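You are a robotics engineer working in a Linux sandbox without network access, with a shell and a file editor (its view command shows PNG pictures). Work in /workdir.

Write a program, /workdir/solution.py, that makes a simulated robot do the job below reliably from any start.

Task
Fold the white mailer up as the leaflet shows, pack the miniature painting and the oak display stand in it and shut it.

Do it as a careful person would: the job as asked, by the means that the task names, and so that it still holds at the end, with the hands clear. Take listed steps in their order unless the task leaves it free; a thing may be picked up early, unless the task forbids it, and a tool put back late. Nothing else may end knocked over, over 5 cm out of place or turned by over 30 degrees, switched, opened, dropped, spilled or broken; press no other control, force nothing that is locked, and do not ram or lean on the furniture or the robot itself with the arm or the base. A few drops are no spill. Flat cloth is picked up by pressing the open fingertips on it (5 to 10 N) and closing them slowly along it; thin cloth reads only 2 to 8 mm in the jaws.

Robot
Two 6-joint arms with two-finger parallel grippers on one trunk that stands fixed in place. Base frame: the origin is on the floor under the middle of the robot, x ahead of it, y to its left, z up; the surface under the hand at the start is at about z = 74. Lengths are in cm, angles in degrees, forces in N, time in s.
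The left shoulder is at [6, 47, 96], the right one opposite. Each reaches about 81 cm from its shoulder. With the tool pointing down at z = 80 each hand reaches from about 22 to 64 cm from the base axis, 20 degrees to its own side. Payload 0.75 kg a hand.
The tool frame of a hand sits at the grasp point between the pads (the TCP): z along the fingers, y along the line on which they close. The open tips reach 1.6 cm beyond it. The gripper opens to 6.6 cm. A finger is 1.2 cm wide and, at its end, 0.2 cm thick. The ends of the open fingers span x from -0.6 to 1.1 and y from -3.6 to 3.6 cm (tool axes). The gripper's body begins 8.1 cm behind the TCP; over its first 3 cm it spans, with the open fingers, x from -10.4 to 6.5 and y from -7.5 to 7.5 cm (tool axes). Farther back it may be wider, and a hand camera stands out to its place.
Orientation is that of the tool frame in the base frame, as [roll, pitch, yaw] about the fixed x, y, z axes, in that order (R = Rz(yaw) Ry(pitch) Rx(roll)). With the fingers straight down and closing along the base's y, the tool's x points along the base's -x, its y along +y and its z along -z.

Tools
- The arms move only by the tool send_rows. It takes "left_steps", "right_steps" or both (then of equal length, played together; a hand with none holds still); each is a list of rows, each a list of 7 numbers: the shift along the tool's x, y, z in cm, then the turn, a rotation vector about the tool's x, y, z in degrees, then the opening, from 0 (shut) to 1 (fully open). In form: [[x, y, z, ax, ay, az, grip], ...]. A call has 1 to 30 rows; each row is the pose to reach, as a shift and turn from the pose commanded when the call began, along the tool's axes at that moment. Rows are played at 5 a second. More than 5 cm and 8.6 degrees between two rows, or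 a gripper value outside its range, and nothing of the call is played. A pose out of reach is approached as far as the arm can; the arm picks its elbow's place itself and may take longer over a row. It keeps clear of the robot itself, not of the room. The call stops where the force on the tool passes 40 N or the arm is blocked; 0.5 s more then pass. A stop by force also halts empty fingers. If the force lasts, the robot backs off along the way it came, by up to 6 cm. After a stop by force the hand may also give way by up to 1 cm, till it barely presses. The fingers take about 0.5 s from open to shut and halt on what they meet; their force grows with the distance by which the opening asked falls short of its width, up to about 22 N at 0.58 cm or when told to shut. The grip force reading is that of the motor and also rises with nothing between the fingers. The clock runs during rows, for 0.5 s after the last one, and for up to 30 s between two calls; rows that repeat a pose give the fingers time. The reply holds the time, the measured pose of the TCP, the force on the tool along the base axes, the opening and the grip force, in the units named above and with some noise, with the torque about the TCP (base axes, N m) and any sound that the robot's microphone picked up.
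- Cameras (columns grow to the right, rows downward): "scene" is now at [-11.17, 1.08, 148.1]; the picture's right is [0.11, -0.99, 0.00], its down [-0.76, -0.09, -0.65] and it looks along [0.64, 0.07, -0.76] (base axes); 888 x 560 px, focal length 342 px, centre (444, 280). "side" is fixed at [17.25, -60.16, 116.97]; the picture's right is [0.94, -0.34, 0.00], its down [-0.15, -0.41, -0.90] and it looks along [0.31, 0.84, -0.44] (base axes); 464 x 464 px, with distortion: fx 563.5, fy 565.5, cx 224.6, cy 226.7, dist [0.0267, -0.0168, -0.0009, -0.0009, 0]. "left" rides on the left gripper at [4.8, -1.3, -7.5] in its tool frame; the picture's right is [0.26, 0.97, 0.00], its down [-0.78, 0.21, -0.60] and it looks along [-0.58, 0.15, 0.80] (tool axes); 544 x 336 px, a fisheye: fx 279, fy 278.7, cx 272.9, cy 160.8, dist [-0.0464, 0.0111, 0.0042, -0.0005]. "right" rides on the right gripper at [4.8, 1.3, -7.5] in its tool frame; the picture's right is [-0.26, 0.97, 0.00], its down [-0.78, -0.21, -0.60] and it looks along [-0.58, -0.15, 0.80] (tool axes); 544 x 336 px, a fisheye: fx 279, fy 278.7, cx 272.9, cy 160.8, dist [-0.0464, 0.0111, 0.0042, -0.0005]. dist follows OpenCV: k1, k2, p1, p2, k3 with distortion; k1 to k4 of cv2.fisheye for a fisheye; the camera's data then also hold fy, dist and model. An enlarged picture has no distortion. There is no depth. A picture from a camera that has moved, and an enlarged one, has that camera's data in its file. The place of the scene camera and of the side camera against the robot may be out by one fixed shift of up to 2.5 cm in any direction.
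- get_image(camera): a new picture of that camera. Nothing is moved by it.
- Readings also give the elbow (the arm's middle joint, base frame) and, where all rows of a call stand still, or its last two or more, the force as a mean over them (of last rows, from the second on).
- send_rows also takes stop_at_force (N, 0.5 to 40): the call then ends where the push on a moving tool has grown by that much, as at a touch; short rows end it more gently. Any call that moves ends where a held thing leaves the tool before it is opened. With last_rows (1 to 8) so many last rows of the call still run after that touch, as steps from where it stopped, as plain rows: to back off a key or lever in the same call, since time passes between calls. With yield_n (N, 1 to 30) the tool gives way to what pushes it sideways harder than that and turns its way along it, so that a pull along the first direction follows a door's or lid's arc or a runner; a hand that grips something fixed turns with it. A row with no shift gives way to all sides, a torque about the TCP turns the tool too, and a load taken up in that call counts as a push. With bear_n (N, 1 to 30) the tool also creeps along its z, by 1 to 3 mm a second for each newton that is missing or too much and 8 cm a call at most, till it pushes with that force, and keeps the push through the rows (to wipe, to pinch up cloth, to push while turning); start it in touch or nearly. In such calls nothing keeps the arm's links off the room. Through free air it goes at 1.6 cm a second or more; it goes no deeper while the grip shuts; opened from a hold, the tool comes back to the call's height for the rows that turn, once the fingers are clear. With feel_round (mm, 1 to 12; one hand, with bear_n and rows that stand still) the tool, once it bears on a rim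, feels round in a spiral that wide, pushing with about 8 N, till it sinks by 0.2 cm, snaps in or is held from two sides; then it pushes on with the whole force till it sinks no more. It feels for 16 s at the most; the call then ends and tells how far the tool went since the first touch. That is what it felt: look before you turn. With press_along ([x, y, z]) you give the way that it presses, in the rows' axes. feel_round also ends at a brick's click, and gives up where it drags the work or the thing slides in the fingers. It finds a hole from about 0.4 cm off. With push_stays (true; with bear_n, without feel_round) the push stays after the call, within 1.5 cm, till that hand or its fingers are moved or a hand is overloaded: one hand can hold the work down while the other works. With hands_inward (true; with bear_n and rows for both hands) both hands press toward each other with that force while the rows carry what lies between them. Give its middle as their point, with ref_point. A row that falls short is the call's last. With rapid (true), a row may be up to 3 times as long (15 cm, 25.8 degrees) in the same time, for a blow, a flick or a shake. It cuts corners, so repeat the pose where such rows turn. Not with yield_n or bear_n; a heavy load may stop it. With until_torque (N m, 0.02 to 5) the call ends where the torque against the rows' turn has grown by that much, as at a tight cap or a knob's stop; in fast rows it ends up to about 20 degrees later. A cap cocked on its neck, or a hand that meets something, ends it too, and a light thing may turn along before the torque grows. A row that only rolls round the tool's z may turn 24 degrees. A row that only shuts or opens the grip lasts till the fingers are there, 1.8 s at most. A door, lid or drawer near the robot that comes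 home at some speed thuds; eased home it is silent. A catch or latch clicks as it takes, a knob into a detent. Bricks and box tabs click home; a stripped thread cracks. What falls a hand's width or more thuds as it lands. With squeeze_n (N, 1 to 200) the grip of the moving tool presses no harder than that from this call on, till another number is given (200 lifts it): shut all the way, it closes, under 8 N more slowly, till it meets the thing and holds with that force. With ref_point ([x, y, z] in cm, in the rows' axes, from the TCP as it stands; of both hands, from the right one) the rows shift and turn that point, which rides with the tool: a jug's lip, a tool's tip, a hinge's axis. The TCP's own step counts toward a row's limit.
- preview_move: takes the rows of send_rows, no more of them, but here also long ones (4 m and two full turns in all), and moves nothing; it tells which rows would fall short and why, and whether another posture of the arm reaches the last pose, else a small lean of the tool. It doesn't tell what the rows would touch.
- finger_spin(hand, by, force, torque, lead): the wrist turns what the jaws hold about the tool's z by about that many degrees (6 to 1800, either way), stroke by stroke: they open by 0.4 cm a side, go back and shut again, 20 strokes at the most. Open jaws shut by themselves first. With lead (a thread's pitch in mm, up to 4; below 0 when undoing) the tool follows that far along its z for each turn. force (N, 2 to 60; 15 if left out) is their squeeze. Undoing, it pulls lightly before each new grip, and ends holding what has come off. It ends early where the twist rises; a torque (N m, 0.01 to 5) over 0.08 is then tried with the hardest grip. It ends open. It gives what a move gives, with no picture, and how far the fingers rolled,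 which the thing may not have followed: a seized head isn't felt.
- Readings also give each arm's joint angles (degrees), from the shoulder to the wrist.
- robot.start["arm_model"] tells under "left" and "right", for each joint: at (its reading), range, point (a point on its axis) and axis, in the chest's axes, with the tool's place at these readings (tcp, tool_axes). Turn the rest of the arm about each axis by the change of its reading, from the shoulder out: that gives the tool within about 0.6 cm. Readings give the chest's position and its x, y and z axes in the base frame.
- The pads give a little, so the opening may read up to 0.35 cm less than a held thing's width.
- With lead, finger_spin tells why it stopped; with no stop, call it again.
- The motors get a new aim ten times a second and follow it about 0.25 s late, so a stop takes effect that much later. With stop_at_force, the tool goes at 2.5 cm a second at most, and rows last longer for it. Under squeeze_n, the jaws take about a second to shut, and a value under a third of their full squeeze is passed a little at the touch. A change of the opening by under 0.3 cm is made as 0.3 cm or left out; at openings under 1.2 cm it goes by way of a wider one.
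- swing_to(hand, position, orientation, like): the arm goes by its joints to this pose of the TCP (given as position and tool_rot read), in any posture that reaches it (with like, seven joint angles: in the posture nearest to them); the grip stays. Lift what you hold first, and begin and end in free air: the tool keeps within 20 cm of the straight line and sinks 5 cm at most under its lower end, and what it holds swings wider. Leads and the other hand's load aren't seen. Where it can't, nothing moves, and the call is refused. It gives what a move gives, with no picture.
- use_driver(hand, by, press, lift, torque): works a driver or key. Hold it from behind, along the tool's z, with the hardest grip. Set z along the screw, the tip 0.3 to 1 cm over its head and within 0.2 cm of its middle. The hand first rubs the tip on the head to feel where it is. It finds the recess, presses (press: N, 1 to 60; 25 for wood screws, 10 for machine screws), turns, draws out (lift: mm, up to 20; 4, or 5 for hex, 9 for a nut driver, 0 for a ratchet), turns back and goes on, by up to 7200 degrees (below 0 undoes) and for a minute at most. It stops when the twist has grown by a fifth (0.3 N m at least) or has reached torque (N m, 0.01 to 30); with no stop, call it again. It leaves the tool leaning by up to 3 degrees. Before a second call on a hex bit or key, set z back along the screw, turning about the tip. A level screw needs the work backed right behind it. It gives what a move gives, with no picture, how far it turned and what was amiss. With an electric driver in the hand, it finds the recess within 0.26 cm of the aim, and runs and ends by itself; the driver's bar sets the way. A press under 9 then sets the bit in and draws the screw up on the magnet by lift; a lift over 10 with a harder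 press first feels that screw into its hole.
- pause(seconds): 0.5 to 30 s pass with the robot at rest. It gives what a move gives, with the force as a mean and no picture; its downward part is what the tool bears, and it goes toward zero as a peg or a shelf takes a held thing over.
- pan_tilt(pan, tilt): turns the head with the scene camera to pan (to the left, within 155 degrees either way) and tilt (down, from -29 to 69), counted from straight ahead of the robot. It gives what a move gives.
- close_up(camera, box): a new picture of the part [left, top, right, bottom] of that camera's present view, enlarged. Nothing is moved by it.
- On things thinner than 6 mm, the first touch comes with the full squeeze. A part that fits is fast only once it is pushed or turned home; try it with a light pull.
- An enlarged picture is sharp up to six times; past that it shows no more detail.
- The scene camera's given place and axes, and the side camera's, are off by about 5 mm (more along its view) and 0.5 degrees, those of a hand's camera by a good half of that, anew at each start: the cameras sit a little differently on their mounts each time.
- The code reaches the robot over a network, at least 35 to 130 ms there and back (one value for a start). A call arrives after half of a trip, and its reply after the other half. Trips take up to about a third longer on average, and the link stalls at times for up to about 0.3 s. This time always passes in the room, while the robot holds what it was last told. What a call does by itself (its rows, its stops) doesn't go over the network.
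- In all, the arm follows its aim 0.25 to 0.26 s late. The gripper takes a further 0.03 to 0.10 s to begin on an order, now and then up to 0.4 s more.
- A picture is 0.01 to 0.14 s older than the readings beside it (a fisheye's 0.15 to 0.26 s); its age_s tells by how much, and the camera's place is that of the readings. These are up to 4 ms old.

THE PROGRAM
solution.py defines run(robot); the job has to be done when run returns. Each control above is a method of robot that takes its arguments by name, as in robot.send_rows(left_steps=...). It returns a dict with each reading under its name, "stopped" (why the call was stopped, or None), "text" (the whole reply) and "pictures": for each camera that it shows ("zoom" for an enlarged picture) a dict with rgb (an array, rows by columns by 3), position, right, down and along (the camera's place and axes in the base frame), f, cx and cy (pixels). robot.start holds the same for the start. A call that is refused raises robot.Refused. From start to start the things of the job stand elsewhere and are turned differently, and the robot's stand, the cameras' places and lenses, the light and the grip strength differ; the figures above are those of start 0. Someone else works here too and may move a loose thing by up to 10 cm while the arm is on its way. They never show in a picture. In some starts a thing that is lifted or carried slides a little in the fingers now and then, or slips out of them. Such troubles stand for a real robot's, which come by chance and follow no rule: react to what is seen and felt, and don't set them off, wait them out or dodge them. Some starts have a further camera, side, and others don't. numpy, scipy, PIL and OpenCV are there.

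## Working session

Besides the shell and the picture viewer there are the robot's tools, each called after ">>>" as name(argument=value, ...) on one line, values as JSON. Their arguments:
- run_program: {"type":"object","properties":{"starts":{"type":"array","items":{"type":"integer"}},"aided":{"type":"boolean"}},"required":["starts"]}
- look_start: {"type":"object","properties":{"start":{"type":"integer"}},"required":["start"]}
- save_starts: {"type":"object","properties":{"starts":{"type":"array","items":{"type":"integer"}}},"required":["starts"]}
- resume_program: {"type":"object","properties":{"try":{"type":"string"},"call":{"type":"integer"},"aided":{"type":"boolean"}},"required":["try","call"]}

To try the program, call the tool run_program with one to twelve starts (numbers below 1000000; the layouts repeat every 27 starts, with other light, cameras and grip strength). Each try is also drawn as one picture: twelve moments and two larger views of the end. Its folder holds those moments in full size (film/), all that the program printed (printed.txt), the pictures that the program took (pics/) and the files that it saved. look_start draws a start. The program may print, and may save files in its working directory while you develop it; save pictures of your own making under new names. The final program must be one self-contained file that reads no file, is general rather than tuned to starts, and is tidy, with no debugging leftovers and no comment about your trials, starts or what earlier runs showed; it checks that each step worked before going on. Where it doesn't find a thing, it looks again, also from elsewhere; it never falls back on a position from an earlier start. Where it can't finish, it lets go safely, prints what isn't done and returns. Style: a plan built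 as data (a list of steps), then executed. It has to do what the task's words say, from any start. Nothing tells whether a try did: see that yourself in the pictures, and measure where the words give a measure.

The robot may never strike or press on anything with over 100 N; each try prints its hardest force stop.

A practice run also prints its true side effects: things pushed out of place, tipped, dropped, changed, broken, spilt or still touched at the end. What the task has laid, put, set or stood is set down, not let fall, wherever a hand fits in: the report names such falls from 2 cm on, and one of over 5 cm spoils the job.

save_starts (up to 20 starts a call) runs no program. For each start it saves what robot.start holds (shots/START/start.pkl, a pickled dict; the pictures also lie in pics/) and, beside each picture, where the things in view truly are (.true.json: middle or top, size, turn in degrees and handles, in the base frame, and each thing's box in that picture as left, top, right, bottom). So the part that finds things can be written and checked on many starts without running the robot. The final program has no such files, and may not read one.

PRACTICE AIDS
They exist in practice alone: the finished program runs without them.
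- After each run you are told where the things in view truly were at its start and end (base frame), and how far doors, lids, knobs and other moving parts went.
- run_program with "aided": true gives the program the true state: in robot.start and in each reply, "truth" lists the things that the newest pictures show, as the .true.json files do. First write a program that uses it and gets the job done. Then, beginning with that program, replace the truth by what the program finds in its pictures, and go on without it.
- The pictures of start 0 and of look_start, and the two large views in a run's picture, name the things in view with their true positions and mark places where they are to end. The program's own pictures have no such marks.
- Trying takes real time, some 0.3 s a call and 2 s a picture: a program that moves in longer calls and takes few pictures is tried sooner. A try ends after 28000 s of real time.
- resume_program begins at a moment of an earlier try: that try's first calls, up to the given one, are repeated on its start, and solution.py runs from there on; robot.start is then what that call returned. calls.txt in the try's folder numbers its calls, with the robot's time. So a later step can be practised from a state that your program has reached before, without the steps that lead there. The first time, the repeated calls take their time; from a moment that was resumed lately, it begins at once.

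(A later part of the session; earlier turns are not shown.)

```bash
cd /workdir && sed -n 105,133p runs/063_start1/log.txt | cut -c1-200; echo ...; sed -n 174,230p runs/063_start1/log.txt | cut -c1-200
```

```text
== 5 lift the left wing off the table t=191
195 drag:17 l -12.41,-0.05,9.05 m-0.1,0.1,-0.0 gap2.1 g0 F-7,-8,2 | r 12.05,0.27,9.03 m0.4,-0.3,-0.0 gap2.07 g0 F9,-8,1 
  look#29 left ok 180 0.85 err -0.04,-0.01,0.03,0.22,-0.09,0.16 at 33.56,1.83,-88.60 off -0.2,-0.1,-0.6
198 land:2 l -12.48,0.01,1.26 m-0.0,-0.0,0.0 gap0.0 g0 F2,3,5 | r 12.46,0.00,1.42 m0.0,-0.0,-0.1 gap0.0 g0 F-4,2,7 
199 land:3 l -12.60,0.02,0.36 m0.1,-0.0,-0.1 gap0.0 g0 F-5,-5,4 | r 12.53,0.07,0.41 m-0.0,-0.1,-0.1 gap0.0 g0 F-1,1,5 
  touched left 0.36 -> 0.39
  touched right 0.41 -> 0.41
200 drag:20 l -12.60,-0.02,0.22 m0.1,0.0,0.1 gap0.0 g0 F-9,-10,12 | r 12.56,0.08,0.31 m-0.1,-0.1,-0.0 gap0.0 g0 F10,-7,13 
203 drag:22 l -12.40,0.19,0.25 m-0.1,-0.2,0.1 gap0.0 g0 F13,5,-1 | r 12.75,-0.09,0.27 m-0.3,0.1,0.0 gap0.0 g0 F10,-21,14 box 33.6,8.6,-67
204 drag:24 l -12.65,0.03,0.22 m0.1,-0.2,0.1 gap0.0 g0 F10,7,-2 | r 12.52,0.23,0.28 m-0.3,-0.1,0.0 gap0.0 g0 F12,-22,15 box 33.5,8.9,-66
204 drag:25 l -12.45,0.06,0.40 m-0.0,-0.1,-0.1 gap0.0 g0 F-11,-4,5 | r 12.48,0.05,0.33 m0.0,-0.0,-0.0 gap0.0 g0 F-11,22,-5 
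206 rise:2 l -12.48,0.11,7.88 m-0.0,-0.1,0.1 gap0.0 g0 F-1,-0,-10 | r 12.58,-0.11,7.55 m-0.1,0.1,0.4 gap0.0 g0 F1,-4,-8 
209 aside:3 l -18.58,12.02,19.08 m-0.1,-0.0,-0.1 gap6.6 g0 F2,-0,-9 | r 33.86,-12.51,18.95 m0.0,0.0,0.0 gap6.6 g0 F-0,15,-1 
  look#30 scene ok 362 0.98 err -0.00,0.01,-0.00,0.04,-0.01,0.00 at 33.16,8.64,-66.40 off -0.2,-0.2,-0.4
213 straddle:12 l -7.92,17.49,7.08 o7.08 m0.1,0.1,-0.1 gap5.7 g0 F-13,-9,1 
214 straddle:13 l -7.93,17.53,2.91 o2.91 m0.1,0.1,0.1 gap5.7 g0 F2,2,5 
  look#31 left ok 168 0.79 err -0.06,-0.14,0.06,0.20,0.00,0.28 at 33.15,8.83,-66.69 off -0.2,0.0,-0.7 LW=0/0
216 land:2 l -7.90,17.59,1.27 o1.57 m0.1,0.0,0.0 gap5.7 g0 F-13,-9,4 
217 land:3 l -7.88,17.63,0.32 o0.63 m0.1,-0.0,-0.0 gap5.7 g0 F-10,-8,3 
  touched left 0.32 -> 0.31
218 straddle:16 l -7.97,17.58,0.05 o0.38 m0.1,0.0,0.2 gap5.67 g0 F3,2,12 
219 straddle:18 l -8.03,17.61,0.32 o-0.22 m0.2,-0.0,0.3 gap5.67 g0 F10,6,9 
220 straddle:24 l -8.00,17.62,0.04 o-0.13 m0.2,-0.0,0.3 gap5.64 g0 F-14,-10,25 
222 straddle:27 l -8.04,17.62,0.03 o-0.18 m0.2,-0.0,0.3 gap4.98 g8 F-7,-4,24 
225 straddle:33 l -8.19,17.60,0.17 o3.06 m0.4,-0.0,0.1 gap4.74 g9 F-18,-9,17 LW=40
229 straddle:37 l -7.94,17.66,0.07 o-0.19 m0.1,-0.1,0.2 gap5.73 g0 F12,9,-4 box 33.5,8.7,-66 LW=16
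230 rise:2 l -7.88,17.73,9.83 o9.55 m0.0,-0.1,0.2 gap5.73 g0 F0,-0,-9 
234 aside:3 l -19.26,11.55,19.13 m0.0,-0.2,-0.1 gap6.6 g0 F9,9,-2 
  look#32 scene ok 364 0.97 err 0.01,0.00,-0.01,0.04,0.00,0.01 at 33.25,8.53,-66.44 off -0.2,-0.2,-0.4 LW=16/16
...
== 8 raise the back wall t=350
356 hold:4 r 3.12,-1.61,9.15 m-0.1,0.0,-0.2 gap6.6 g0 F16,-17,0 
  look#37 right ok 124 0.84 err 0.21,-0.24,-0.04,0.07,-0.18,0.16 at 32.92,8.57,-65.55 off -0.3,-0.0,-0.6
359 land:2 r 3.09,-1.51,1.38 m-0.1,-0.1,-0.1 gap6.6 g0 F1,-2,5 
360 land:3 r 3.00,-1.46,0.41 m-0.0,-0.1,-0.1 gap6.6 g0 F1,-0,3 
  touched right 0.41 -> 0.43
361 hold:7 r 3.02,-1.50,0.28 m-0.0,-0.1,0.0 gap6.57 g0 F3,-4,20 
364 raise_back:13 l -15.04,14.61,4.90 o10.42 m0.0,0.2,0.1 gap6.6 g0 F0,4,5 
365 land:2 l -14.89,14.86,1.03 o6.59 m-0.1,-0.1,-0.0 gap6.6 g0 F-4,-7,8 
367 land:3 l -14.99,14.83,0.01 o5.52 m-0.0,-0.0,-0.0 gap6.57 g0 F1,2,0 
  touched left 0.01 -> 0.04
368 track:4 l -15.16,14.55,0.64 o6.16 m0.2,0.2,0.3 gap6.6 g0 F3,8,-13 
368 track:4 l -13.85,14.93,0.86 o6.41 m-0.0,0.0,0.0 gap6.6 g0 F-7,-6,8 
370 track:4 l -12.21,14.91,0.47 o6.03 m-0.1,-0.0,0.0 gap6.6 g0 F-7,-6,8 
371 track:4 l -10.59,14.88,0.41 o5.95 m0.0,-0.1,-0.0 gap6.6 g0 F-7,-7,7 
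372 track:4 l -9.25,15.08,0.29 o5.81 m0.4,-0.3,0.1 gap6.6 g0 F-12,-5,8 box 33.6,8.5,-68 f=82 LW=18
373 track:4 l -8.64,14.47,1.11 o6.60 m0.3,0.1,0.4 gap6.6 g0 F1,5,-14 b=3 LW=31
374 track:4 l -8.07,14.64,1.84 o7.31 m0.4,0.1,0.7 gap6.6 g0 F-6,-2,-14 box 33.8,8.4,-69 b=8 f=80 LW=36
380 raise_back:19 l -8.12,4.43,8.56 o9.78 m0.4,-0.2,0.4 gap6.6 g0 F-1,7,8 box 33.7,8.4,-68 b=102 LW=33 lid=2
380 firm:6 l -7.81,4.29,8.78 o9.92 m0.1,-0.1,0.2 gap6.6 g0 F-5,0,-12 b=105 LW=26
  wait LW=20
401 raise_back:23 l -16.75,12.51,10.32 o15.33 m0.1,0.1,0.1 gap6.6 g0 F6,9,-10 b=57 LW=18
402 rise:2 l -16.75,12.67,14.09 o19.07 m0.1,-0.1,-0.1 gap6.6 g0 F-1,-0,-10 | r 3.18,-1.49,13.46 m-0.2,-0.1,0.5 gap6.6 g0 F3,-1,-9 
408 aside:3 l -18.98,12.23,19.09 m-0.2,-0.1,-0.1 gap6.6 g0 F2,2,-6 | r 33.65,-11.85,19.07 m-0.0,-0.1,-0.1 gap6.6 g0 F-1,15,-2 
  look#38 scene ok 300 0.78 err -0.01,0.01,-0.01,0.00,0.00,0.02 at 33.52,8.24,-68.36 off -0.2,-0.2,-0.4 f=79/79 b=60/57 lid=1/1
== 9 fold the back wall up t=410
414 drag:17 l -12.53,0.04,9.01 m0.0,-0.0,-0.0 gap0.0 g12 F2,2,6 | r 12.59,-0.02,9.00 m-0.1,0.0,-0.0 gap2.4 g0 F10,-20,1 
  look#39 left ok 67 0.61 err 0.01,-0.10,-0.05,0.00,0.01,-0.32 at 33.54,8.35,-68.15 off -0.2,-0.1,-0.1
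417 land:2 l -12.68,-0.10,1.23 m0.2,0.1,0.1 gap0.0 g12 F4,1,6 | r 12.57,0.03,1.38 m-0.1,-0.0,-0.1 gap0.0 g0 F-0,3,4 
418 land:3 l -12.63,-0.04,0.29 m0.1,0.0,0.0 gap0.0 g12 F-3,-2,4 | r 12.45,0.00,0.35 m0.0,-0.0,-0.0 gap0.0 g0 F-3,6,3 
  touched left 0.29 -> 0.33
  touched right 0.35 -> 0.38
419 drag:20 l -12.65,0.00,0.22 m0.1,-0.0,0.1 gap0.0 g12 F-11,-6,15 | r 12.45,0.04,0.31 m0.0,-0.0,-0.0 gap0.0 g0 F-3,7,14 
422 drag:22 l -12.56,-0.20,0.21 m0.1,0.2,0.1 gap0.0 g12 F-9,-15,19 | r 12.35,0.24,0.33 m0.1,-0.2,-0.0 gap0.0 g0 F-16,13,2 box 37.7,4.1,-88
423 drag:24 l -12.41,0.02,0.22 m-0.0,0.2,0.1 gap0.0 g13 F-7,-14,18 | r 12.51,0.04,0.36 m0.1,-0.3,-0.1 gap0.0 g0 F-15,15,0 box 37.7,4.0,-89
424 drag:25 l -12.40,0.02,0.24 m-0.1,-0.0,0.1 gap0.0 g11 F9,11,-5 | r 12.53,0.01,0.38 m-0.0,-0.0,-0.1 gap0.0 g0 F14,-11,4 
425 rise:2 l -12.51,0.07,7.71 m0.0,-0.1,0.3 gap0.0 g12 F-1,-2,-10 | r 12.51,-0.04,7.67 m-0.0,0.0,0.3 gap0.0 g0 F2,-1,-9 
427 aside:3 l -26.98,-1.43,19.04 m-0.0,-0.1,-0.0 gap6.6 g0 F6,12,-3 | r 31.10,-1.45,18.99 m-0.1,-0.1,0.0 gap6.6 g0 F-7,14,-1 
  look#40 scene ok 305 0.78 err 0.01,-0.00,-0.02,0.01,0.01,0.02 at 37.43,3.91,-89.48 off -0.3,-0.1,-0.5 f=79/79 b=57/57 lid=1/1
433 hold:4 r 0.98,-1.15,9.08 m0.0,-0.1,-0.1 gap0.06 g0 F12,-4,2 b=53 lid=0
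  look#41 right ok 105 0.64 err 0.06,0.02,-0.01,-0.12,-0.15,-0.01 at 37.38,3.88,-89.46 off -0.3,-0.1,-0.5
435 land:2 r 1.04,-1.15,1.25 m-0.0,-0.1,0.1 gap0.06 g0 F-2,1,5 
437 land:3 r 0.84,-1.16,0.43 m0.2,-0.0,-0.1 gap0.06 g0 F-11,4,5 
  touched right 0.43 -> 0.45
438 hold:7 r 0.83,-1.16,0.41 m0.2,-0.0,-0.1 gap0.06 g0 F-1,2,18 
443 fold_back:7 l -14.34,13.43,12.49 m-0.0,-0.0,-0.0 gap5.4 g0 F-3,-18,4 
445 fold_back:8 l -6.68,10.73,8.43 m-0.1,0.1,-0.1 gap5.4 g0 F-7,-15,5 
446 grip:2 l -6.90,11.00,8.28 m0.1,-0.1,-0.0 gap1.8 g0 F-1,-5,3 
452 fold_back:10 l -6.83,2.74,9.39 m0.0,-0.3,-0.1 gap0.21 g21 F6,12,-4 b=110 LW=6 lid=-2
455 fold_back:11 r 22.97,-6.14,11.21 m0.0,-0.1,0.1 gap0.06 g0 F-14,8,-5 box 37.5,4.0,-89 f=76
458 fold_back:12 l -6.62,-1.61,6.69 m-0.2,-0.2,-0.4 gap0.21 g21 F3,6,10 box 37.5,3.8,-89 b=137 LbE=-2 lid=1
  wait b=140 LbE=-8 lid=-1
478 fold_back:14 l -6.90,6.85,9.74 m0.1,-0.0,-0.0 gap0.21 g21 F-4,-13,6 b=82 LbE=-1
479 fold_back:16 l -6.79,6.75,9.68 m-0.0,0.1,0.0 gap5.49 g0 F-4,-6,2 LW=13
480 fold_back:17 l -14.38,7.45,14.26 m0.0,-0.0,0.3 gap5.49 g0 F5,13,-7 
485 aside:3 l -27.07,-0.97,19.00 m-0.1,-0.2,0.0 gap6.39 g0 F4,14,0 | r 30.96,-1.81,18.93 m-0.1,0.1,0.1 gap6.6 g0 F-4,5,-9 
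  look#42 scene ok 329 0.82 err 0.01,0.00,-0.02,0.00,0.01,0.02 at 37.22,3.84,-89.28 off -0.3,-0.1,-0.3 f=76/76 b=83/82 lid=1/0
```

```bash
cd /workdir && sed -n 275,330p runs/063_start1/log.txt | cut -c1-220
```

```text
== 12 fold and lock the left side t=650
656 hold:4 l -3.49,-2.12,9.15 m-0.1,-0.1,-0.2 gap0.0 g19 F-10,-9,3 
  look#47 left ok 39 0.61 err -0.11,0.05,-0.04,-0.09,-0.03,0.63 at 37.41,3.91,-89.81 off -0.2,-0.1,-0.8
659 land:2 l -3.70,-2.27,1.27 m0.1,0.1,0.0 gap0.0 g19 F-4,-3,6 
660 land:3 l -3.64,-2.04,0.38 m0.0,-0.2,-0.1 gap0.0 g19 F-3,-2,3 
  touched left 0.38 -> 0.42
661 hold:7 l -3.65,-2.05,0.32 m0.0,-0.1,-0.0 gap0.0 g19 F-12,-9,21 
665 brace:11 r 9.42,1.37,3.63 m-0.1,-0.1,-0.0 gap3.51 g0 F13,-5,8 
666 brace:12 r 9.19,4.10,3.64 m0.1,0.1,-0.0 gap3.51 g0 F14,-8,6 f=89
668 grip:2 r 9.07,4.28,3.68 m-0.1,-0.1,-0.1 gap1.71 g0 F14,-7,7 f=91
672 brace:14 r 8.76,3.67,2.75 m0.2,0.2,-0.3 gap0.3 g10 F9,-9,14 b=84 f=87 RbE=94
673 grip:2 r 8.81,3.64,2.48 m0.2,0.3,-0.1 gap0.21 g18 F10,-10,20 box 37.7,4.0,-88 b=88
676 rise:2 l -3.61,-2.09,13.58 m0.0,-0.1,0.4 gap0.0 g19 F-1,0,-8 
681 aside:3 l -26.99,-1.31,18.99 m-0.1,-0.0,0.0 gap6.57 g0 F5,13,-2 
  look#48 scene ok 218 0.78 err 0.00,0.02,-0.01,-0.01,0.01,0.01 at 37.49,3.97,-88.54 off -0.2,-0.1,-0.5 f=86/86 b=89/88 lid=1/0
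687 hold:4 l -3.58,-2.11,8.96 m-0.0,-0.1,0.0 gap0.0 g23 F-11,-8,2 
  look#49 left NO 31 0.49 err -0.12,0.19,0.01,-0.03,-0.07,0.81 at 37.49,3.97,-88.54 off -0.2,-0.1,-0.5
  look#50 scene ok 176 0.77 err 0.01,-0.01,-0.01,-0.01,0.00,-0.08 at 37.50,3.99,-88.46 off -0.2,-0.1,-0.5
689 land:2 l -3.64,-2.31,1.32 m0.0,0.1,-0.0 gap0.0 g23 F3,2,6 
691 land:3 l -3.59,-2.20,0.36 m-0.0,0.0,-0.1 gap0.0 g23 F-4,-3,5 
  touched left 0.36 -> 0.41
692 hold:7 l -3.55,-2.17,0.35 m-0.1,-0.0,-0.1 gap0.0 g23 F-9,-7,24 RbE=92
693 brace:12 r 9.42,4.19,2.88 m-0.1,0.3,0.7 gap3.63 g0 F-11,5,-4 b=82 f=90 RbE=81 RfE=70
694 grip:2 r 9.01,4.46,3.33 m-0.0,0.0,0.3 gap1.53 g0 F4,-3,-7 f=92
698 brace:14 r 9.02,4.15,2.38 m-0.0,0.0,0.0 gap0.3 g7 F11,-8,13 b=92 RbE=91
699 grip:2 r 9.01,4.17,2.37 m-0.0,-0.0,0.0 gap0.21 g20 F11,-6,10 
702 rise:2 l -3.55,-2.12,13.65 m-0.0,-0.1,0.3 gap0.0 g23 F-0,-1,-9 
707 aside:3 l -27.01,-0.66,19.00 m-0.0,-0.1,-0.0 gap6.6 g0 F5,13,-2 box 37.9,4.1,-88
  look#51 scene ok 230 0.78 err 0.00,0.02,-0.01,-0.01,0.00,0.02 at 37.62,4.03,-88.04 off -0.3,-0.1,-0.0 f=91/92 b=92/92 lid=1/-0
  look#52 scene ok 236 0.80 err 0.03,-0.03,-0.00,-0.01,0.01,-0.09 at 37.63,4.02,-88.03 off -0.3,-0.1,-0.0 f=91/92 b=92/92 lid=1/-0 Lout=0/0 Ltop=2/0 Lin=22/23
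711 raise_side:11 l -24.05,-1.88,5.98 o10.77 m0.0,0.1,0.0 gap6.6 g0 F-1,2,6 
712 raise_side:12 l -22.48,-1.93,0.89 o5.70 m-0.1,0.1,0.0 gap6.6 g0 F-3,-7,8 
717 raise_side:13 l -9.60,-1.19,7.94 o12.65 m1.1,-0.6,0.6 gap6.6 g0 F-22,-9,4 box 38.4,3.6,-88 tilt1 b=90 LbE=89 LfE=89 Lin=-25 Lout=86 Ltop=-8 LW=31
  wait box 38.5,3.6,-88 tilt2 Rout=2
724 raise_side:17 l -21.39,-2.58,9.35 o14.17 m-0.1,-0.1,0.1 gap6.6 g0 F5,10,-8 box 38.0,3.8,-87 Lin=-1 Ltop=-0 LW=18
727 aside:3 l -26.90,-0.64,19.10 m-0.1,-0.1,-0.1 gap6.6 g0 F-0,2,-9 LbE=87
  look#53 scene ok 186 0.65 err -0.00,0.00,0.00,-0.00,-0.00,-0.04 at 37.81,3.70,-87.14 off -0.1,-0.1,-0.1 f=91/92 b=92/91 lid=-1/-1 Lout=32/86 Ltop=-0/-0 Lin=22/-1
731 roll_side:13 l -19.01,-1.30,4.20 o1.83 m0.1,0.1,0.0 gap3.0 g0 F-4,-8,8 Lout=46
  ! send_rows ['stopped in row 22 (left hand): the force on the tool passed its limit at 40 N (the readings are from after the stop); the commanded pose is now the measured one']
738 roll_side:16 l -9.86,-0.15,7.09 m-0.1,-0.0,-0.1 gap3.9 g0 F-2,-1,-0 box 39.0,2.7,-87 LbE=90 Lin=-9 Lout=90 Ltop=12 LW=86 RbE=93
# Try 1 to fold and lock the left side: stopped in row 22 (left hand): the force on the tool passed its limit at 40 N (the readings are from after the stop); the commanded pose is now the measured one
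739 withdraw:5 l -10.16,0.18,7.06 m0.3,-0.3,0.0 gap5.34 g0 F-4,1,1 box 39.3,2.5,-88 tilt1 Ltop=14 LW=89
741 withdraw:11 l -13.17,-1.49,12.87 m0.6,-0.4,0.9 gap5.37 g0 F10,16,-15 box 38.1,4.6,-85 tilt15 b=92 Lin=0 Lout=68 Ltop=10 LW=48 RbE=89 Rtop=3
742 withdraw:11 l -13.12,-1.53,12.98 m0.5,-0.3,0.8 gap5.37 g0 F1,7,-17 box 38.0,4.6,-84 tilt15
  ! send_rows ['stopped in row 5 (left hand): the force on the tool passed its limit at 40 N (the readings are from after the stop); the commanded pose is now the measured one']
746 withdraw:11 l -19.37,-2.50,16.92 m-0.1,-0.0,-0.0 gap5.73 g1 F4,0,-4 box 36.7,8.3,-86 tilt26 b=90 LbE=83 LfE=88 Lin=20 Lout=28 Ltop=18 RbE=78
# Taking the left hand away: stopped in row 5 (left hand): the force on the tool passed its limit at 40 N (the readings are from after the stop); the commanded pose is now the measured one
748 withdraw:5 l -19.33,-2.49,16.95 m-0.0,-0.0,-0.0 gap6.6 g0 F-1,-2,-5 Lin=17 Lout=33 Ltop=16
749 withdraw:11 l -21.67,-4.39,22.56 m-0.5,0.3,1.1 gap6.6 g0 F18,9,-25 box 35.2,10.4,-83 tilt37 LbE=82 Lin=27 Lout=10 RbE=72
750 withdraw:11 l -21.70,-4.40,22.66 m-0.5,0.3,1.0 gap6.6 g1 F19,9,-24 box 35.2,10.5,-83 tilt38
  ! send_rows ['stopped in row 2 (left hand): the force on the tool passed its limit at 40 N (the readings are from after the stop); the commanded pose is now the measured one']
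753 withdraw:11 l -21.58,-4.46,25.69 m-0.0,-0.0,-0.0 gap6.6 g0 F-1,-2,-5 box 35.0,11.9,-84 tilt41 Lin=16 Lout=21
# Taking the left hand away: stopped in row 2 (left hand): the force on the tool passed its limit at 40 N (the readings are from after the stop); the commanded pose is now the measured one
755 withdraw:5 r 1.65,1.80,10.17 m-0.0,-0.1,-0.0 gap1.74 g0 F5,-1,-0 box 33.5,9.7,-66 b=74 f=82 Lin=12 Ltop=12 RbE=81 Rout=-0 Rtop=1
757 withdraw:11 r 2.78,-3.49,14.93 m0.1,-0.1,0.1 gap6.57 g0 F-16,7,-7 
758 withdraw:11 r 2.83,-3.62,14.89 m0.0,0.1,0.2 gap6.57 g0 F-19,6,-6 
```

```bash
cd /workdir && sed -n 110,330p dev/vis.py; grep -oh "[LR]W=-[0-9]*" runs/06*/log.txt | sort | uniq -c
```

```text
    def pose(self, state):
        """The camera's place and axes, with the further errors that state may hold."""
        error = np.array([state.get(k, 0.) for k in CAMERA])
        R = turn(error[3:])
        return self.pivot+error[:3]+R@(self.at-self.pivot), R@self.axes

    def pixels(self, points, state={}):
        at, axes = self.pose(state)
        v = (np.asarray(points, float)-at)@axes
        if self.fisheye is None:
            scale = 1/np.maximum(v[..., 2], 1e-3)
        else:
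            r = np.hypot(v[..., 0], v[..., 1])+1e-9
            t = np.arctan2(r, v[..., 2])
            scale = t*(1+sum(k*t**(2*i+2) for i, k in enumerate(self.fisheye)))/r
        return v[..., :2]*scale[..., None]*self.f+self.centre

    def inside(self, px, margin=3):
        return np.all((px > margin) & (px < np.array(self.rgb.shape[1::-1])-margin), axis=-1)

    @cached_property
    def whiteness(self):
        return cv2.GaussianBlur(self.rgb[..., [0, 2]].min(2), (0, 0), 0.8)

    @cached_property
    def lit(self):
        """Low where the dark robot is in the way."""
        return cv2.dilate(cv2.GaussianBlur(self.rgb.max(2), (0, 0), 1.5), np.ones((7, 7), np.uint8))

    def darkness(self):
        return 255-2*cv2.GaussianBlur(np.minimum(self.rgb.max(2), 125), (0, 0), 0.8)

    def colour(self):
        """How much redder and bluer than the blue table each pixel is, against its green."""
        logs = np.log(cv2.GaussianBlur(self.rgb, (0, 0), 0.8)+10)
        tint = logs[..., [0, 2]]-logs[..., 1:2]
        cool = (tint[..., 1]-tint[..., 0])*(self.rgb[..., 2] > 60)
        return np.moveaxis(tint-np.median(tint[cool > np.percentile(cool, 96)-0.12], axis=0), -1, 0)


def sample(image, px):
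    px = (px-0.5).astype(np.float32)
    return cv2.remap(image, px[..., 0], px[..., 1], cv2.INTER_LINEAR, borderMode=cv2.BORDER_REPLICATE)


@dataclass
class Shape:
    """Something in a view that is lighter in image than floor and than its surround.

    edges(state, sight) gives points on its edges and, if sight is set, the way out of it and along the edge at each, and which show."""
    view: View
    image: np.ndarray
    floor: float
    edges: Callable

    def across(self, state, reach, n=41):
        """How the image drops along short lines across the edges."""
        view = self.view
        points, out, along, shown = self.edges(state, True)
        px = view.pixels(points, state)
        tangent = view.pixels(points+0.1*along, state)-px
        normal = tangent[:, ::-1]*[1, -1]/(np.linalg.norm(tangent, axis=1, keepdims=True)+1e-9)
        widen = np.sum((view.pixels(points+0.1*out, state)-px)*normal, 1)/0.1
        normal *= np.sign(widen)[:, None]
        scale = view.f[0]/np.linalg.norm(points-view.pose(state)[0], axis=1)
        steps = np.linspace(-1, 1, n)*np.maximum(reach*scale, 3)[:, None]
        line = px[:, None]+steps[..., None]*normal[:, None]
        gap = np.maximum(1.2, 0.03*scale)[:, None, None]*normal[:, None]
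        inner, outer = (sum(sample(self.image, line+s*gap+k*tangent[:, None]) for k in (-1.5, 0, 1.5))/3 for s in (-1, 1))
        drop = (inner-outer)/(inner+20)*(inner > self.floor)
        return px, normal, scale, steps, drop, shown & view.inside(px) & (np.abs(widen) > 0.12*scale)

    def score(self, state, taken):
        """How well the edges show, leaving out those that fall on the pixels taken by other edges."""
        px, _, scale, _, drop, shown = self.across(state, 0.22, 9)
        free = np.linalg.norm(px[:, None]-taken, axis=2).min(1) > 0.35*scale
        return np.sum(np.minimum(drop.max(1), 0.2)[shown & free]-0.07)

    def snap(self, state, spread, reaches):
        """Moves the values named in spread (their likely errors) till the edges lie on those in the picture."""
        keys, sigma = list(spread), np.array(list(spread.values()), float)
        value = first = np.array([state.get(k, 0.) for k in keys])

        def at(values):
            return {**state, **dict(zip(keys, values))}

        def misses(values):
            now = at(values)
            return (np.sum((self.view.pixels(self.edges(now, False), now)-target)*normal, 1)/scale)[good]
        for reach in reaches:
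            px, normal, scale, steps, drop, shown = self.across(at(value), reach)
            n = drop.shape[1]
            best = np.argmax(drop*(1-0.3*np.linspace(-1, 1, n)**2), 1)
            peak = drop[np.arange(len(px)), best]
            weight = np.clip(drop-0.7*peak[:, None], 0, None)*(np.abs(np.arange(n)-best[:, None]) <= 6)+1e-12
            good = shown & (peak > 0.12) & (best > 0) & (best < n-1)
            target = px+((weight*steps).sum(1)/weight.sum(1))[:, None]*normal
            miss, step = misses(value), np.zeros(len(keys))
            slope = np.column_stack([(misses(value+d)-miss)/0.01 for d in np.diag(sigma*0.01)])
            for tolerance in reach*np.array([0.5, 0.3, 0.2, 0.2, 0.2]):
                w = 1/(1+((miss+slope@step)/tolerance)**2)**2/(3*tolerance)**2
                firmness = slope.T@(slope*w[:, None])+np.eye(len(keys))
                step = -np.linalg.solve(firmness, slope.T@(w*miss)+(value-first)/sigma)
            value = value+step*sigma
        hits = np.sum(np.abs(misses(value)) < 0.09)
        return Fit(at(value), np.linalg.inv(firmness)*np.outer(sigma, sigma), hits, hits/max(shown.sum(), 20))


@dataclass
class Fit:
    state: dict
    doubt: np.ndarray           # covariance of the values that were moved
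    hits: int                   # edge points that were found
    share: float                # the same, as a share of those that should show


def mailer_shape(view, state, names=tuple(PANELS)):
    """The cut edges of these panels, and those of their folded creases that stand out against the background."""
    walled = [f'{side} {part}' for side in SIDE if state.get(f'{side} top', 0) > 60 for part in ('front ear', 'back ear', 'inner')]
    cut = [n for n in names if n not in walled]
    folded = [n for n in cut if n in CREASES and state.get(n, 0) > 35]
    lift = {}

    def edges(now, sight):
        panels, eye = placed(now), view.pose(now)[0]
        points = np.concatenate([line[n][:, :2]@panels[n][0].T[:2]+panels[n][1] for line, some in ((RIMS, cut), (CREASES, folded)) for n in some])
        if not sight:
            return points+lift['all']
        parts = []
        for n in cut:
            R, p = panels[n]
            out, face = RIMS[n][:, 2:]@R.T[:2], np.sign((eye-p)@R[:, 2])*R[:, 2]
            ray = eye-p-RIMS[n][:, :2]@R.T[:2]
            dark = np.sum(out*ray, 1) > 0.25*np.linalg.norm(ray, axis=1)                          # the cut face shows
            parts.append((0*out+face, out-dark[:, None]*face, np.cross(out, R[:, 2]), np.ones(len(out), bool), dark))
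        for n in folded:
            (parent, _, way, _), (R, p) = PANELS[n], panels[n]
            leaves = np.array([R[:, :2]@way, -panels[parent][0][:, :2]@way])
            along = np.cross(leaves[0], R[:, 2])
            out = unit(np.cross(along, p+R[:, :2]@CREASES[n][0]-eye))
            out, each = -out*np.sign(leaves[0]@out), np.ones((len(CREASES[n]), 1))
            gap = parent == 'lid' and now.get('lid', 0) > 75                                     # the dark inside shows beside it
            parts.append((each*out, each*out, each*along, each[:, 0]*(leaves@out).max() < -0.08+gap, each[:, 0]*gap > 0))
        face, out, along, shown, dark = (np.concatenate(v) for v in zip(*parts))
        lift['all'] = face*THICK/2
        points += lift['all']
        return points, out, along, shown & ~hidden(points, eye, panels, dark) & (sample(view.lit, view.pixels(points, now)[None])[0] > 70)
    return Shape(view, view.whiteness, 70, edges)


def mailer_faces(state):
    return [OUTLINES[name]@R.T[:2]+p for name, (R, p) in placed(state).items()]


def sweep(view, state, name):
    """The angle of a crease at which its panels' edges show best; for a side's outer crease, also those of its other two."""
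    others, *_, shown = mailer_shape(view, state, [n for n in PANELS if n not in family(name)]).edges(state, True)
    taken = view.pixels(others[shown])
    if name.endswith('outer'):
        shapes = [dict(zip(family(name), angles)) for angles in [LOCKED]+[(outer, *bend) for outer in range(0, 76, 3) for bend in BENDS]]
        return max(shapes, key=lambda shape: mailer_shape(view, {**state, **shape}, family(name)).score({**state, **shape}, taken))
    angles = np.arange(-4, RANGE.get(name, 120), 1.5)
    shape = mailer_shape(view, {**state, name: max(angles)}, family(name))
    scores = np.array([shape.score({**state, name: a}, taken) for a in angles])+0.4*(np.abs(angles-state.get(name, 0)) < 12)
    return {name: angles[(scores > scores.max()-0.3) & (np.abs(angles-angles[scores.argmax()]) < 15)].mean()}


def search(view, image, faces, state, reach, yaws, grain=0.3):
    """Where within reach a thing's outline best covers the light part of image. Gives its state and a score of up to 1."""
    eye, centre = view.at, np.array([state['x'], state['y']])

    def cast(yaw):
        return [eye[:2]+(f[:, :2]-eye[:2])*(eye[2]-TABLE)/(eye[2]-f[:, 2:])-centre for f in faces({**state, 'yaw': yaw})]
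    size, n = int(max(np.abs(np.concatenate(cast(yaw))).max()+2.5 for yaw in yaws)/grain), int(reach/grain)
    x, y = np.meshgrid(*(c+grain*np.arange(-size-n, size+n+1) for c in centre))
    px = view.pixels(np.stack([x, y, 0*x+TABLE], -1))
    flat, best = np.where(view.inside(px), sample(image, px), 0.5).astype(np.float32), (state, -1)
    for yaw in yaws:
        mask = np.zeros((2*size+1, 2*size+1), np.uint8)
        for face in cast(yaw):
            cv2.fillPoly(mask, [np.round(face/grain+size).astype(np.int32)], 1)
        ring = cv2.dilate(mask, cv2.getStructuringElement(cv2.MORPH_ELLIPSE, (13, 13)))-mask
        _, score, _, at = cv2.minMaxLoc(cv2.matchTemplate(flat, (mask/mask.sum()-ring/ring.sum()).astype(np.float32), cv2.TM_CCORR))
        if score > best[1]:
            best = {**state, 'x': centre[0]+grain*(at[0]-n), 'y': centre[1]+grain*(at[1]-n), 'yaw': yaw}, score
    return best


def card_pixels(view):
    """1 for white card, 0 for other things, and between the two where the dark robot hides the table."""
    red, _ = view.colour()
    return 0.5+(np.clip((0.13-np.abs(red-0.19))/0.07, 0, 1)-0.5)*np.clip((view.rgb.max(2)-70)/25, 0, 1)


def solid_pixels(view):
    """The same, with 1 for all that is not the table."""
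    red, _ = view.colour()
    return 0.5+(np.clip((red-0.1)/0.06, 0, 1)-0.5)*np.clip(np.maximum((view.rgb.max(2)-60)/25, (red-0.36)/0.08), 0, 1)


def fit_fingers(view, tcp, R, gap):
    """How far the hand camera sits from its given place, in base axes, by the outline of the fingertips."""
    points, out, along = [], [], []
    for s in (-1, 1):
        near, far, back = np.array([0.85, s*gap/2, TIP[2]]), np.array([-0.19, s*gap/2, TIP[2]]), np.array([0.85, s*(gap/2+0.08), TIP[2]])
        flank, ridge = np.array([-0.32, s*0.08, -1]), np.array([0.19, s*0.47, -1])
        for a, b, way, n in ((0.8*near+0.2*far, 0.8*far+0.2*near, [0, 0, 1], 8), (far+0.3*flank, far+2.2*flank, [-1, -s, 0], 12),
                             (back+0.3*ridge, back+2.2*ridge, [1, s, 0], 12)):
            points, out, along = points+list(np.linspace(a, b, n)), out+[unit(way)]*n, along+[unit(b-a)]*n
    points, out, along = np.array(points)@R.T+tcp, np.array(out)@R.T, np.array(along)@R.T
    shape = Shape(view, view.darkness(), 80, lambda now, sight: (points, out, along, True) if sight else points)
    shifts = np.stack(np.meshgrid(*[np.arange(-0.7, 0.71, 0.07)]*3), -1).reshape(-1, 1, 3)
    inner, outer = (sample(shape.image, view.pixels(points+s*0.12*out-shifts)) for s in (-1, 1))
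    guess = dict(zip(CAMERA, shifts[np.argmax(np.minimum(inner-outer, 60).mean(1)), 0]))
    return shape.snap(guess, dict.fromkeys(guess, 0.3), (0.25, 0.12, 0.08))


# ---------------------------------------------------------------- the things to be packed
@dataclass
class Thing:
```

```bash
cd /workdir && awk '/^== 19/,0' runs/063_start3/log.txt | cut -c1-200; ls runs/063_start3/pics | tail -4
```

```text
== 19 fold the wings in t=1327
1334 fold_wings:7 l -14.56,3.85,12.04 o12.01 m-0.1,0.2,0.2 gap2.81 g0 F-1,5,3 | r 14.78,3.92,12.04 o12.04 m-0.1,0.1,0.2 gap2.81 g0 F0,4,4 
1335 fold_wings:8 l -10.87,2.60,12.26 o12.25 m-0.0,0.1,0.0 gap4.15 g0 F-5,-10,4 | r 10.78,2.73,12.20 o12.18 m0.1,-0.1,0.1 gap4.1 g0 F9,-13,6 
1336 fold_wings:10 l -8.56,1.98,12.39 o12.38 m-0.0,-0.1,-0.1 gap4.75 g0 F-6,-12,5 | r 8.67,2.12,12.39 o12.41 m-0.1,-0.2,-0.1 gap4.8 g0 F10,-12,5 box 37.2,4.7,-91 LW=93 RW=87 painting 37.6,8.2,75.2,3 s
1338 fold_wings:10 l -5.92,2.62,12.28 o12.28 m0.0,0.0,0.0 gap3.46 g1 F-8,-12,3 | r 5.97,2.83,12.41 o12.40 m-0.1,-0.2,-0.1 gap3.5 g1 F12,-13,5 box 37.3,5.3,-89 LW=138 RW=119 painting 37.5,8.8,75.2,5 st
1340 fold_wings:10 l -4.68,4.39,12.23 o12.23 m0.1,-0.1,-0.0 gap1.7 g1 F-9,-12,3 | r 4.72,4.58,12.23 o12.22 m-0.2,-0.3,-0.0 gap1.61 g2 F11,-11,5 box 37.5,6.5,-90 LW=164 RW=143 painting 37.5,9.9,75.2,6 
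  wait box 37.6,6.7,-90 painting 37.6,10.1,75.2,6
1360 fold_wings:16 l -14.36,6.48,14.16 o14.17 m-0.2,0.1,0.0 gap6.58 g0 F4,12,-7 | r 14.48,6.64,13.99 o14.05 m0.1,-0.0,0.2 gap6.6 g0 F-8,13,-8 box 37.5,7.1,-90 LW=97 RW=86 painting 37.5,10.5,75.2,6 sta
1364 aside:3 l -26.74,-2.07,19.10 m-0.0,-0.1,-0.1 gap6.58 g0 F3,14,1 | r 31.14,-1.04,19.06 m0.1,-0.2,-0.1 gap6.6 g0 F-7,15,1 
  look#100 scene ok 155 0.78 err 0.01,0.01,-0.00,-0.00,0.00,0.00 at 37.96,6.96,-90.23 off 0.5,-0.1,-0.2 f=88/90 b=92/90 lid=-4/-4 tuck=49/48 LW=107/97 RW=85/86
# Try 1 to fold the wings in: the right wing is at 85 degrees
  look#101 scene ok 156 0.76 err 0.00,0.00,-0.00,-0.00,0.00,0.02 at 37.95,6.96,-90.24 off 0.5,-0.1,-0.2 f=88/90 b=92/90 lid=-5/-4 tuck=50/48 LW=107/97 RW=85/86
1375 hold_box:2 r 8.82,-2.45,10.13 m0.2,0.1,-0.1 gap3.41 g0 F16,-8,3 
  look#102 right ok 51 0.62 err -0.04,-0.01,-0.05,-0.12,0.01,-0.29 at 37.96,6.96,-90.01 off 0.5,-0.1,-0.0
1378 hold_box:4 r 9.00,-2.42,3.62 m-0.0,0.0,-0.0 gap3.41 g0 F-5,2,5 
1380 grip:2 r 8.92,-2.38,3.53 m0.1,-0.0,0.1 gap0.86 g23 F8,-3,-0 box 37.5,7.3,-90 painting 37.6,10.7,75.2,6 stand 38.3,4.2,75.2,0
1382 hold_box:6 r 9.09,-2.52,3.54 m-0.1,0.1,0.1 gap0.84 g23 F4,-2,2 painting 37.4,10.5,75.2,6
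1383 shove:3 r 8.81,-2.52,3.51 m0.2,0.1,0.1 gap0.84 g24 F-19,8,-2 box 36.9,4.5,-90 painting 36.9,7.9,75.2,6 stand 37.7,1.4,75.1,0
1384 free_box:1 r 8.91,-2.40,3.52 m0.1,0.0,0.1 gap3.46 g0 F3,-1,-1 box 36.9,4.5,-89
1386 free_box:2 r 8.94,-2.38,9.84 m0.0,-0.0,0.2 gap3.46 g0 F2,-1,-8 
1390 aside:3 r 30.96,-1.60,18.98 m0.0,0.1,0.0 gap6.55 g0 F-8,14,-0 
  look#103 scene ok 177 0.73 err 0.00,-0.00,0.00,-0.01,0.00,0.01 at 37.31,4.35,-89.87 off 0.4,-0.2,-0.9 f=88/90 b=91/90 lid=-4/-4
1396 fold_wings:7 l -13.90,2.28,12.30 o12.31 m0.0,0.0,-0.1 gap4.32 g0 F-1,4,4 | r 13.91,2.13,12.04 o11.99 m-0.0,0.2,0.2 gap4.37 g0 F1,-4,5 
1397 fold_wings:8 l -10.01,1.90,12.40 o12.39 m0.1,0.1,-0.1 gap4.63 g0 F-6,-10,5 | r 9.91,1.93,12.38 o12.38 m-0.0,0.1,-0.1 gap4.66 g0 F9,-12,6 
1399 fold_wings:10 l -8.51,1.83,12.28 o12.26 m-0.1,0.0,-0.0 gap4.92 g0 F-6,-11,4 | r 8.55,1.94,12.33 o12.32 m0.0,-0.1,-0.1 gap4.97 g0 F9,-11,6 RW=94
1401 fold_wings:10 l -5.89,2.79,12.26 o12.25 m-0.0,-0.2,-0.0 gap3.24 g0 F-8,-11,5 | r 5.89,2.70,12.28 o12.26 m0.0,-0.1,-0.0 gap3.53 g1 F11,-13,5 box 36.9,5.0,-89 LW=136 RW=126 painting 36.8,8.3,75.2,7
1403 fold_wings:10 l -4.66,4.29,12.19 o12.19 m0.1,-0.1,-0.0 gap1.73 g1 F-7,-12,4 | r 4.70,4.51,12.23 o12.23 m-0.1,-0.3,-0.1 gap1.58 g1 F12,-14,4 box 36.9,5.7,-89 LW=164 RW=155 painting 36.6,9.0,75.2,8
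  wait box 36.9,5.8,-88
1422 fold_wings:16 l -14.49,6.49,13.95 o13.98 m-0.1,0.0,0.2 gap6.58 g0 F4,12,-8 | r 14.45,6.52,14.00 o14.05 m0.1,0.0,0.2 gap6.55 g0 F-8,14,-9 box 37.0,6.2,-89 LW=98 RW=93 painting 36.7,9.4,75.2,7 stan
1427 aside:3 l -26.46,-1.11,19.02 m-0.2,-0.1,-0.0 gap6.58 g0 F3,14,0 | r 31.14,-1.15,19.16 m0.2,-0.2,-0.2 gap6.55 g0 F-6,15,1 
  look#104 scene ok 149 0.78 err -0.00,0.00,0.00,-0.00,0.00,0.01 at 37.38,6.08,-89.66 off 0.4,-0.1,-0.7 f=88/90 b=92/90 lid=-4/-4 tuck=47/48 LW=106/98 RW=98/93
== 20 shut the lid t=1429
1435 hold_box:2 r 8.85,-2.34,10.17 m0.1,-0.1,-0.2 gap3.65 g0 F17,-8,2 
  look#105 right ok 47 0.58 err -0.03,0.06,-0.06,-0.13,-0.00,0.06 at 37.39,6.03,-89.68 off 0.4,-0.2,-0.7
1438 hold_box:4 r 8.92,-2.38,3.70 m0.1,-0.0,-0.1 gap3.65 g0 F-5,1,5 
1439 grip:2 r 8.98,-2.25,3.57 m-0.0,-0.2,0.0 gap0.86 g21 F3,-2,4 box 37.0,6.4,-89 painting 36.7,9.6,75.2,8 stand 37.7,3.2,75.2,0
1441 hold_box:6 r 8.97,-2.22,3.55 m0.0,-0.2,0.1 gap0.86 g21 F-16,8,4 
1442 shove:3 r 8.80,-2.40,3.56 m0.2,-0.0,0.0 gap0.86 g21 F-19,7,-2 box 37.0,4.5,-90 painting 36.8,7.8,75.2,7 stand 37.6,1.3,75.2,-1
1444 free_box:1 r 9.05,-2.35,3.54 m-0.1,-0.0,0.1 gap3.46 g0 F6,-3,-2 box 37.0,4.4,-89
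1445 free_box:2 r 9.01,-2.26,9.74 m-0.0,-0.1,0.3 gap3.46 g0 F2,-1,-8 
1450 aside:3 r 31.00,-1.38,19.01 m0.0,-0.1,-0.0 gap6.55 g0 F-8,15,-1 
  look#106 scene ok 161 0.71 err -0.00,-0.00,0.00,-0.00,0.00,0.00 at 37.37,4.29,-89.85 off 0.4,-0.1,-0.8 f=88/90 b=92/90 lid=-4/-4
1453 press_side:6 r 15.06,1.06,9.81 m-0.1,-0.1,0.2 gap0.0 g5 F8,-9,5 
  look#107 right ok 43 0.41 err -0.25,-0.09,0.05,0.12,-0.16,-1.18 at 37.39,4.33,-89.04 off 0.4,-0.1,-0.0 lid=-6/-4 tuck=47/48 LW=104/98 RW=98/93
1456 press_side:8 r 9.02,1.06,7.07 m0.0,-0.1,-0.1 gap0.0 g5 F10,-11,6 
1457 press_side:9 r 9.06,1.09,6.30 m-0.0,-0.1,-0.0 gap0.0 g5 F-5,6,11 
1463 shut:4 l -4.58,9.03,19.00 o22.07 m0.1,-0.0,-0.1 gap5.06 g0 F-8,-16,-0 box 37.0,4.4,-90
1465 shut:6 l -1.56,4.11,14.15 o17.26 m0.1,-0.1,-0.3 gap5.09 g1 F-1,5,7 lid=12 tuck=76
1467 shut:6 l -1.38,1.53,13.42 o14.18 m-0.1,0.1,-0.4 gap4.34 g1 F6,11,-2 lid=30 tuck=94
1469 shut:6 l -1.23,-0.38,12.09 o11.27 m-0.3,0.3,-0.3 gap3.72 g2 F3,4,1 lid=46 tuck=108 painting 36.7,7.6,75.2,7
1470 shut:6 l -1.22,-1.61,10.60 o9.00 m-0.3,0.4,-0.2 gap3.43 g4 F2,1,9 lid=58 tuck=114
1471 shut:6 l -1.20,-1.92,9.89 o8.05 m-0.3,0.3,-0.1 gap3.43 g4 F0,1,9 lid=64
1472 shut:6 l -1.22,-2.20,9.17 o6.86 m-0.3,0.2,-0.3 gap3.82 g2 F4,4,6 lid=70 tuck=109
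1474 shut:9 l -1.27,-2.01,8.91 o7.28 m-0.2,-0.0,-0.2 gap4.18 g0 F-2,-4,-5 lid=72 tuck=102
1475 shut:9 l -1.39,-1.91,8.80 o7.89 m-0.1,-0.2,-0.3 gap5.02 g1 F-1,-1,-5 
1476 shut:9 l -1.36,-2.25,8.14 o7.55 m-0.1,0.0,-0.0 gap6.6 g0 F-3,-2,-5 lid=78 tuck=99
1477 shut:9 l -1.38,-2.34,7.53 o6.89 m-0.1,-0.1,-0.5 gap6.6 g0 F-0,2,12 lid=82 tuck=96
1478 shut:9 l -1.02,-2.09,7.48 o6.71 m-0.5,-0.4,-1.3 gap6.6 g0 F-8,-5,20 
1479 shut:9 l -1.02,-2.09,7.47 o6.72 m-0.5,-0.4,-1.3 gap6.6 g0 F-1,1,23 
  wait 
1496 rise:2 l -1.44,-2.34,14.07 o13.49 m-0.1,-0.2,-0.1 gap6.6 g0 F-3,-1,-9 
1498 leave:2 r 16.13,1.00,10.03 m-0.1,-0.0,0.3 gap0.0 g5 F-9,13,-9 
1502 aside:3 l -26.58,-0.78,19.26 m-0.1,-0.2,-0.3 gap6.6 g0 F1,-1,-9 | r 31.21,-1.82,18.99 m0.1,-0.1,0.0 gap6.6 g0 F-6,13,-2 
  look#108 scene ok 163 0.77 err -0.02,-0.00,0.00,-0.00,-0.00,0.10 at 37.38,4.27,-90.14 off 0.4,-0.1,-0.1 f=88/89 b=94/91 lid=92/82
# All done.
end x=37 y=4 yaw=-90 tilt=0 LbE=90 Lin=99 Ltop=81 Lout=90 LW=98 LfE=90 b=91 lid=82 f=89 tuck=97 RfE=90 Rout=90 RbE=90 Rin=99 Rtop=80 RW=93
854_zoom.json
854_zoom.png
856_zoom.json
856_zoom.png
```

```bash
cd /workdir; for f in runs/0[56]*/log.txt; do if grep -q "fold_wings:16" $f; then echo $f; grep "fold_wings:1[06]" $f | grep -o "box [0-9.,-]*\|[LR]W=[0-9]*" | tr '\n' ' '; echo; fi; done
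```

```text
runs/062_start0/log.txt
LW=89 RW=92 box 38.3,4.5,-90 LW=127 RW=127 box 38.1,4.7,-91 LW=160 RW=161 box 38.3,4.8,-90 LW=92 RW=96 
runs/062_start7/log.txt
LW=87 RW=87 box 38.0,5.3,-89 LW=124 RW=127 LW=157 RW=162 box 38.1,5.1,-89 LW=96 RW=97 
runs/063_start3/log.txt
box 37.2,4.7,-91 LW=93 RW=87 box 37.3,5.3,-89 LW=138 RW=119 box 37.5,6.5,-90 LW=164 RW=143 box 37.5,7.1,-90 LW=97 RW=86 RW=94 box 36.9,5.0,-89 LW=136 RW=126 box 36.9,5.7,-89 LW=164 RW=155 box 37.0,6.2,-89 LW=98 RW=93 
```

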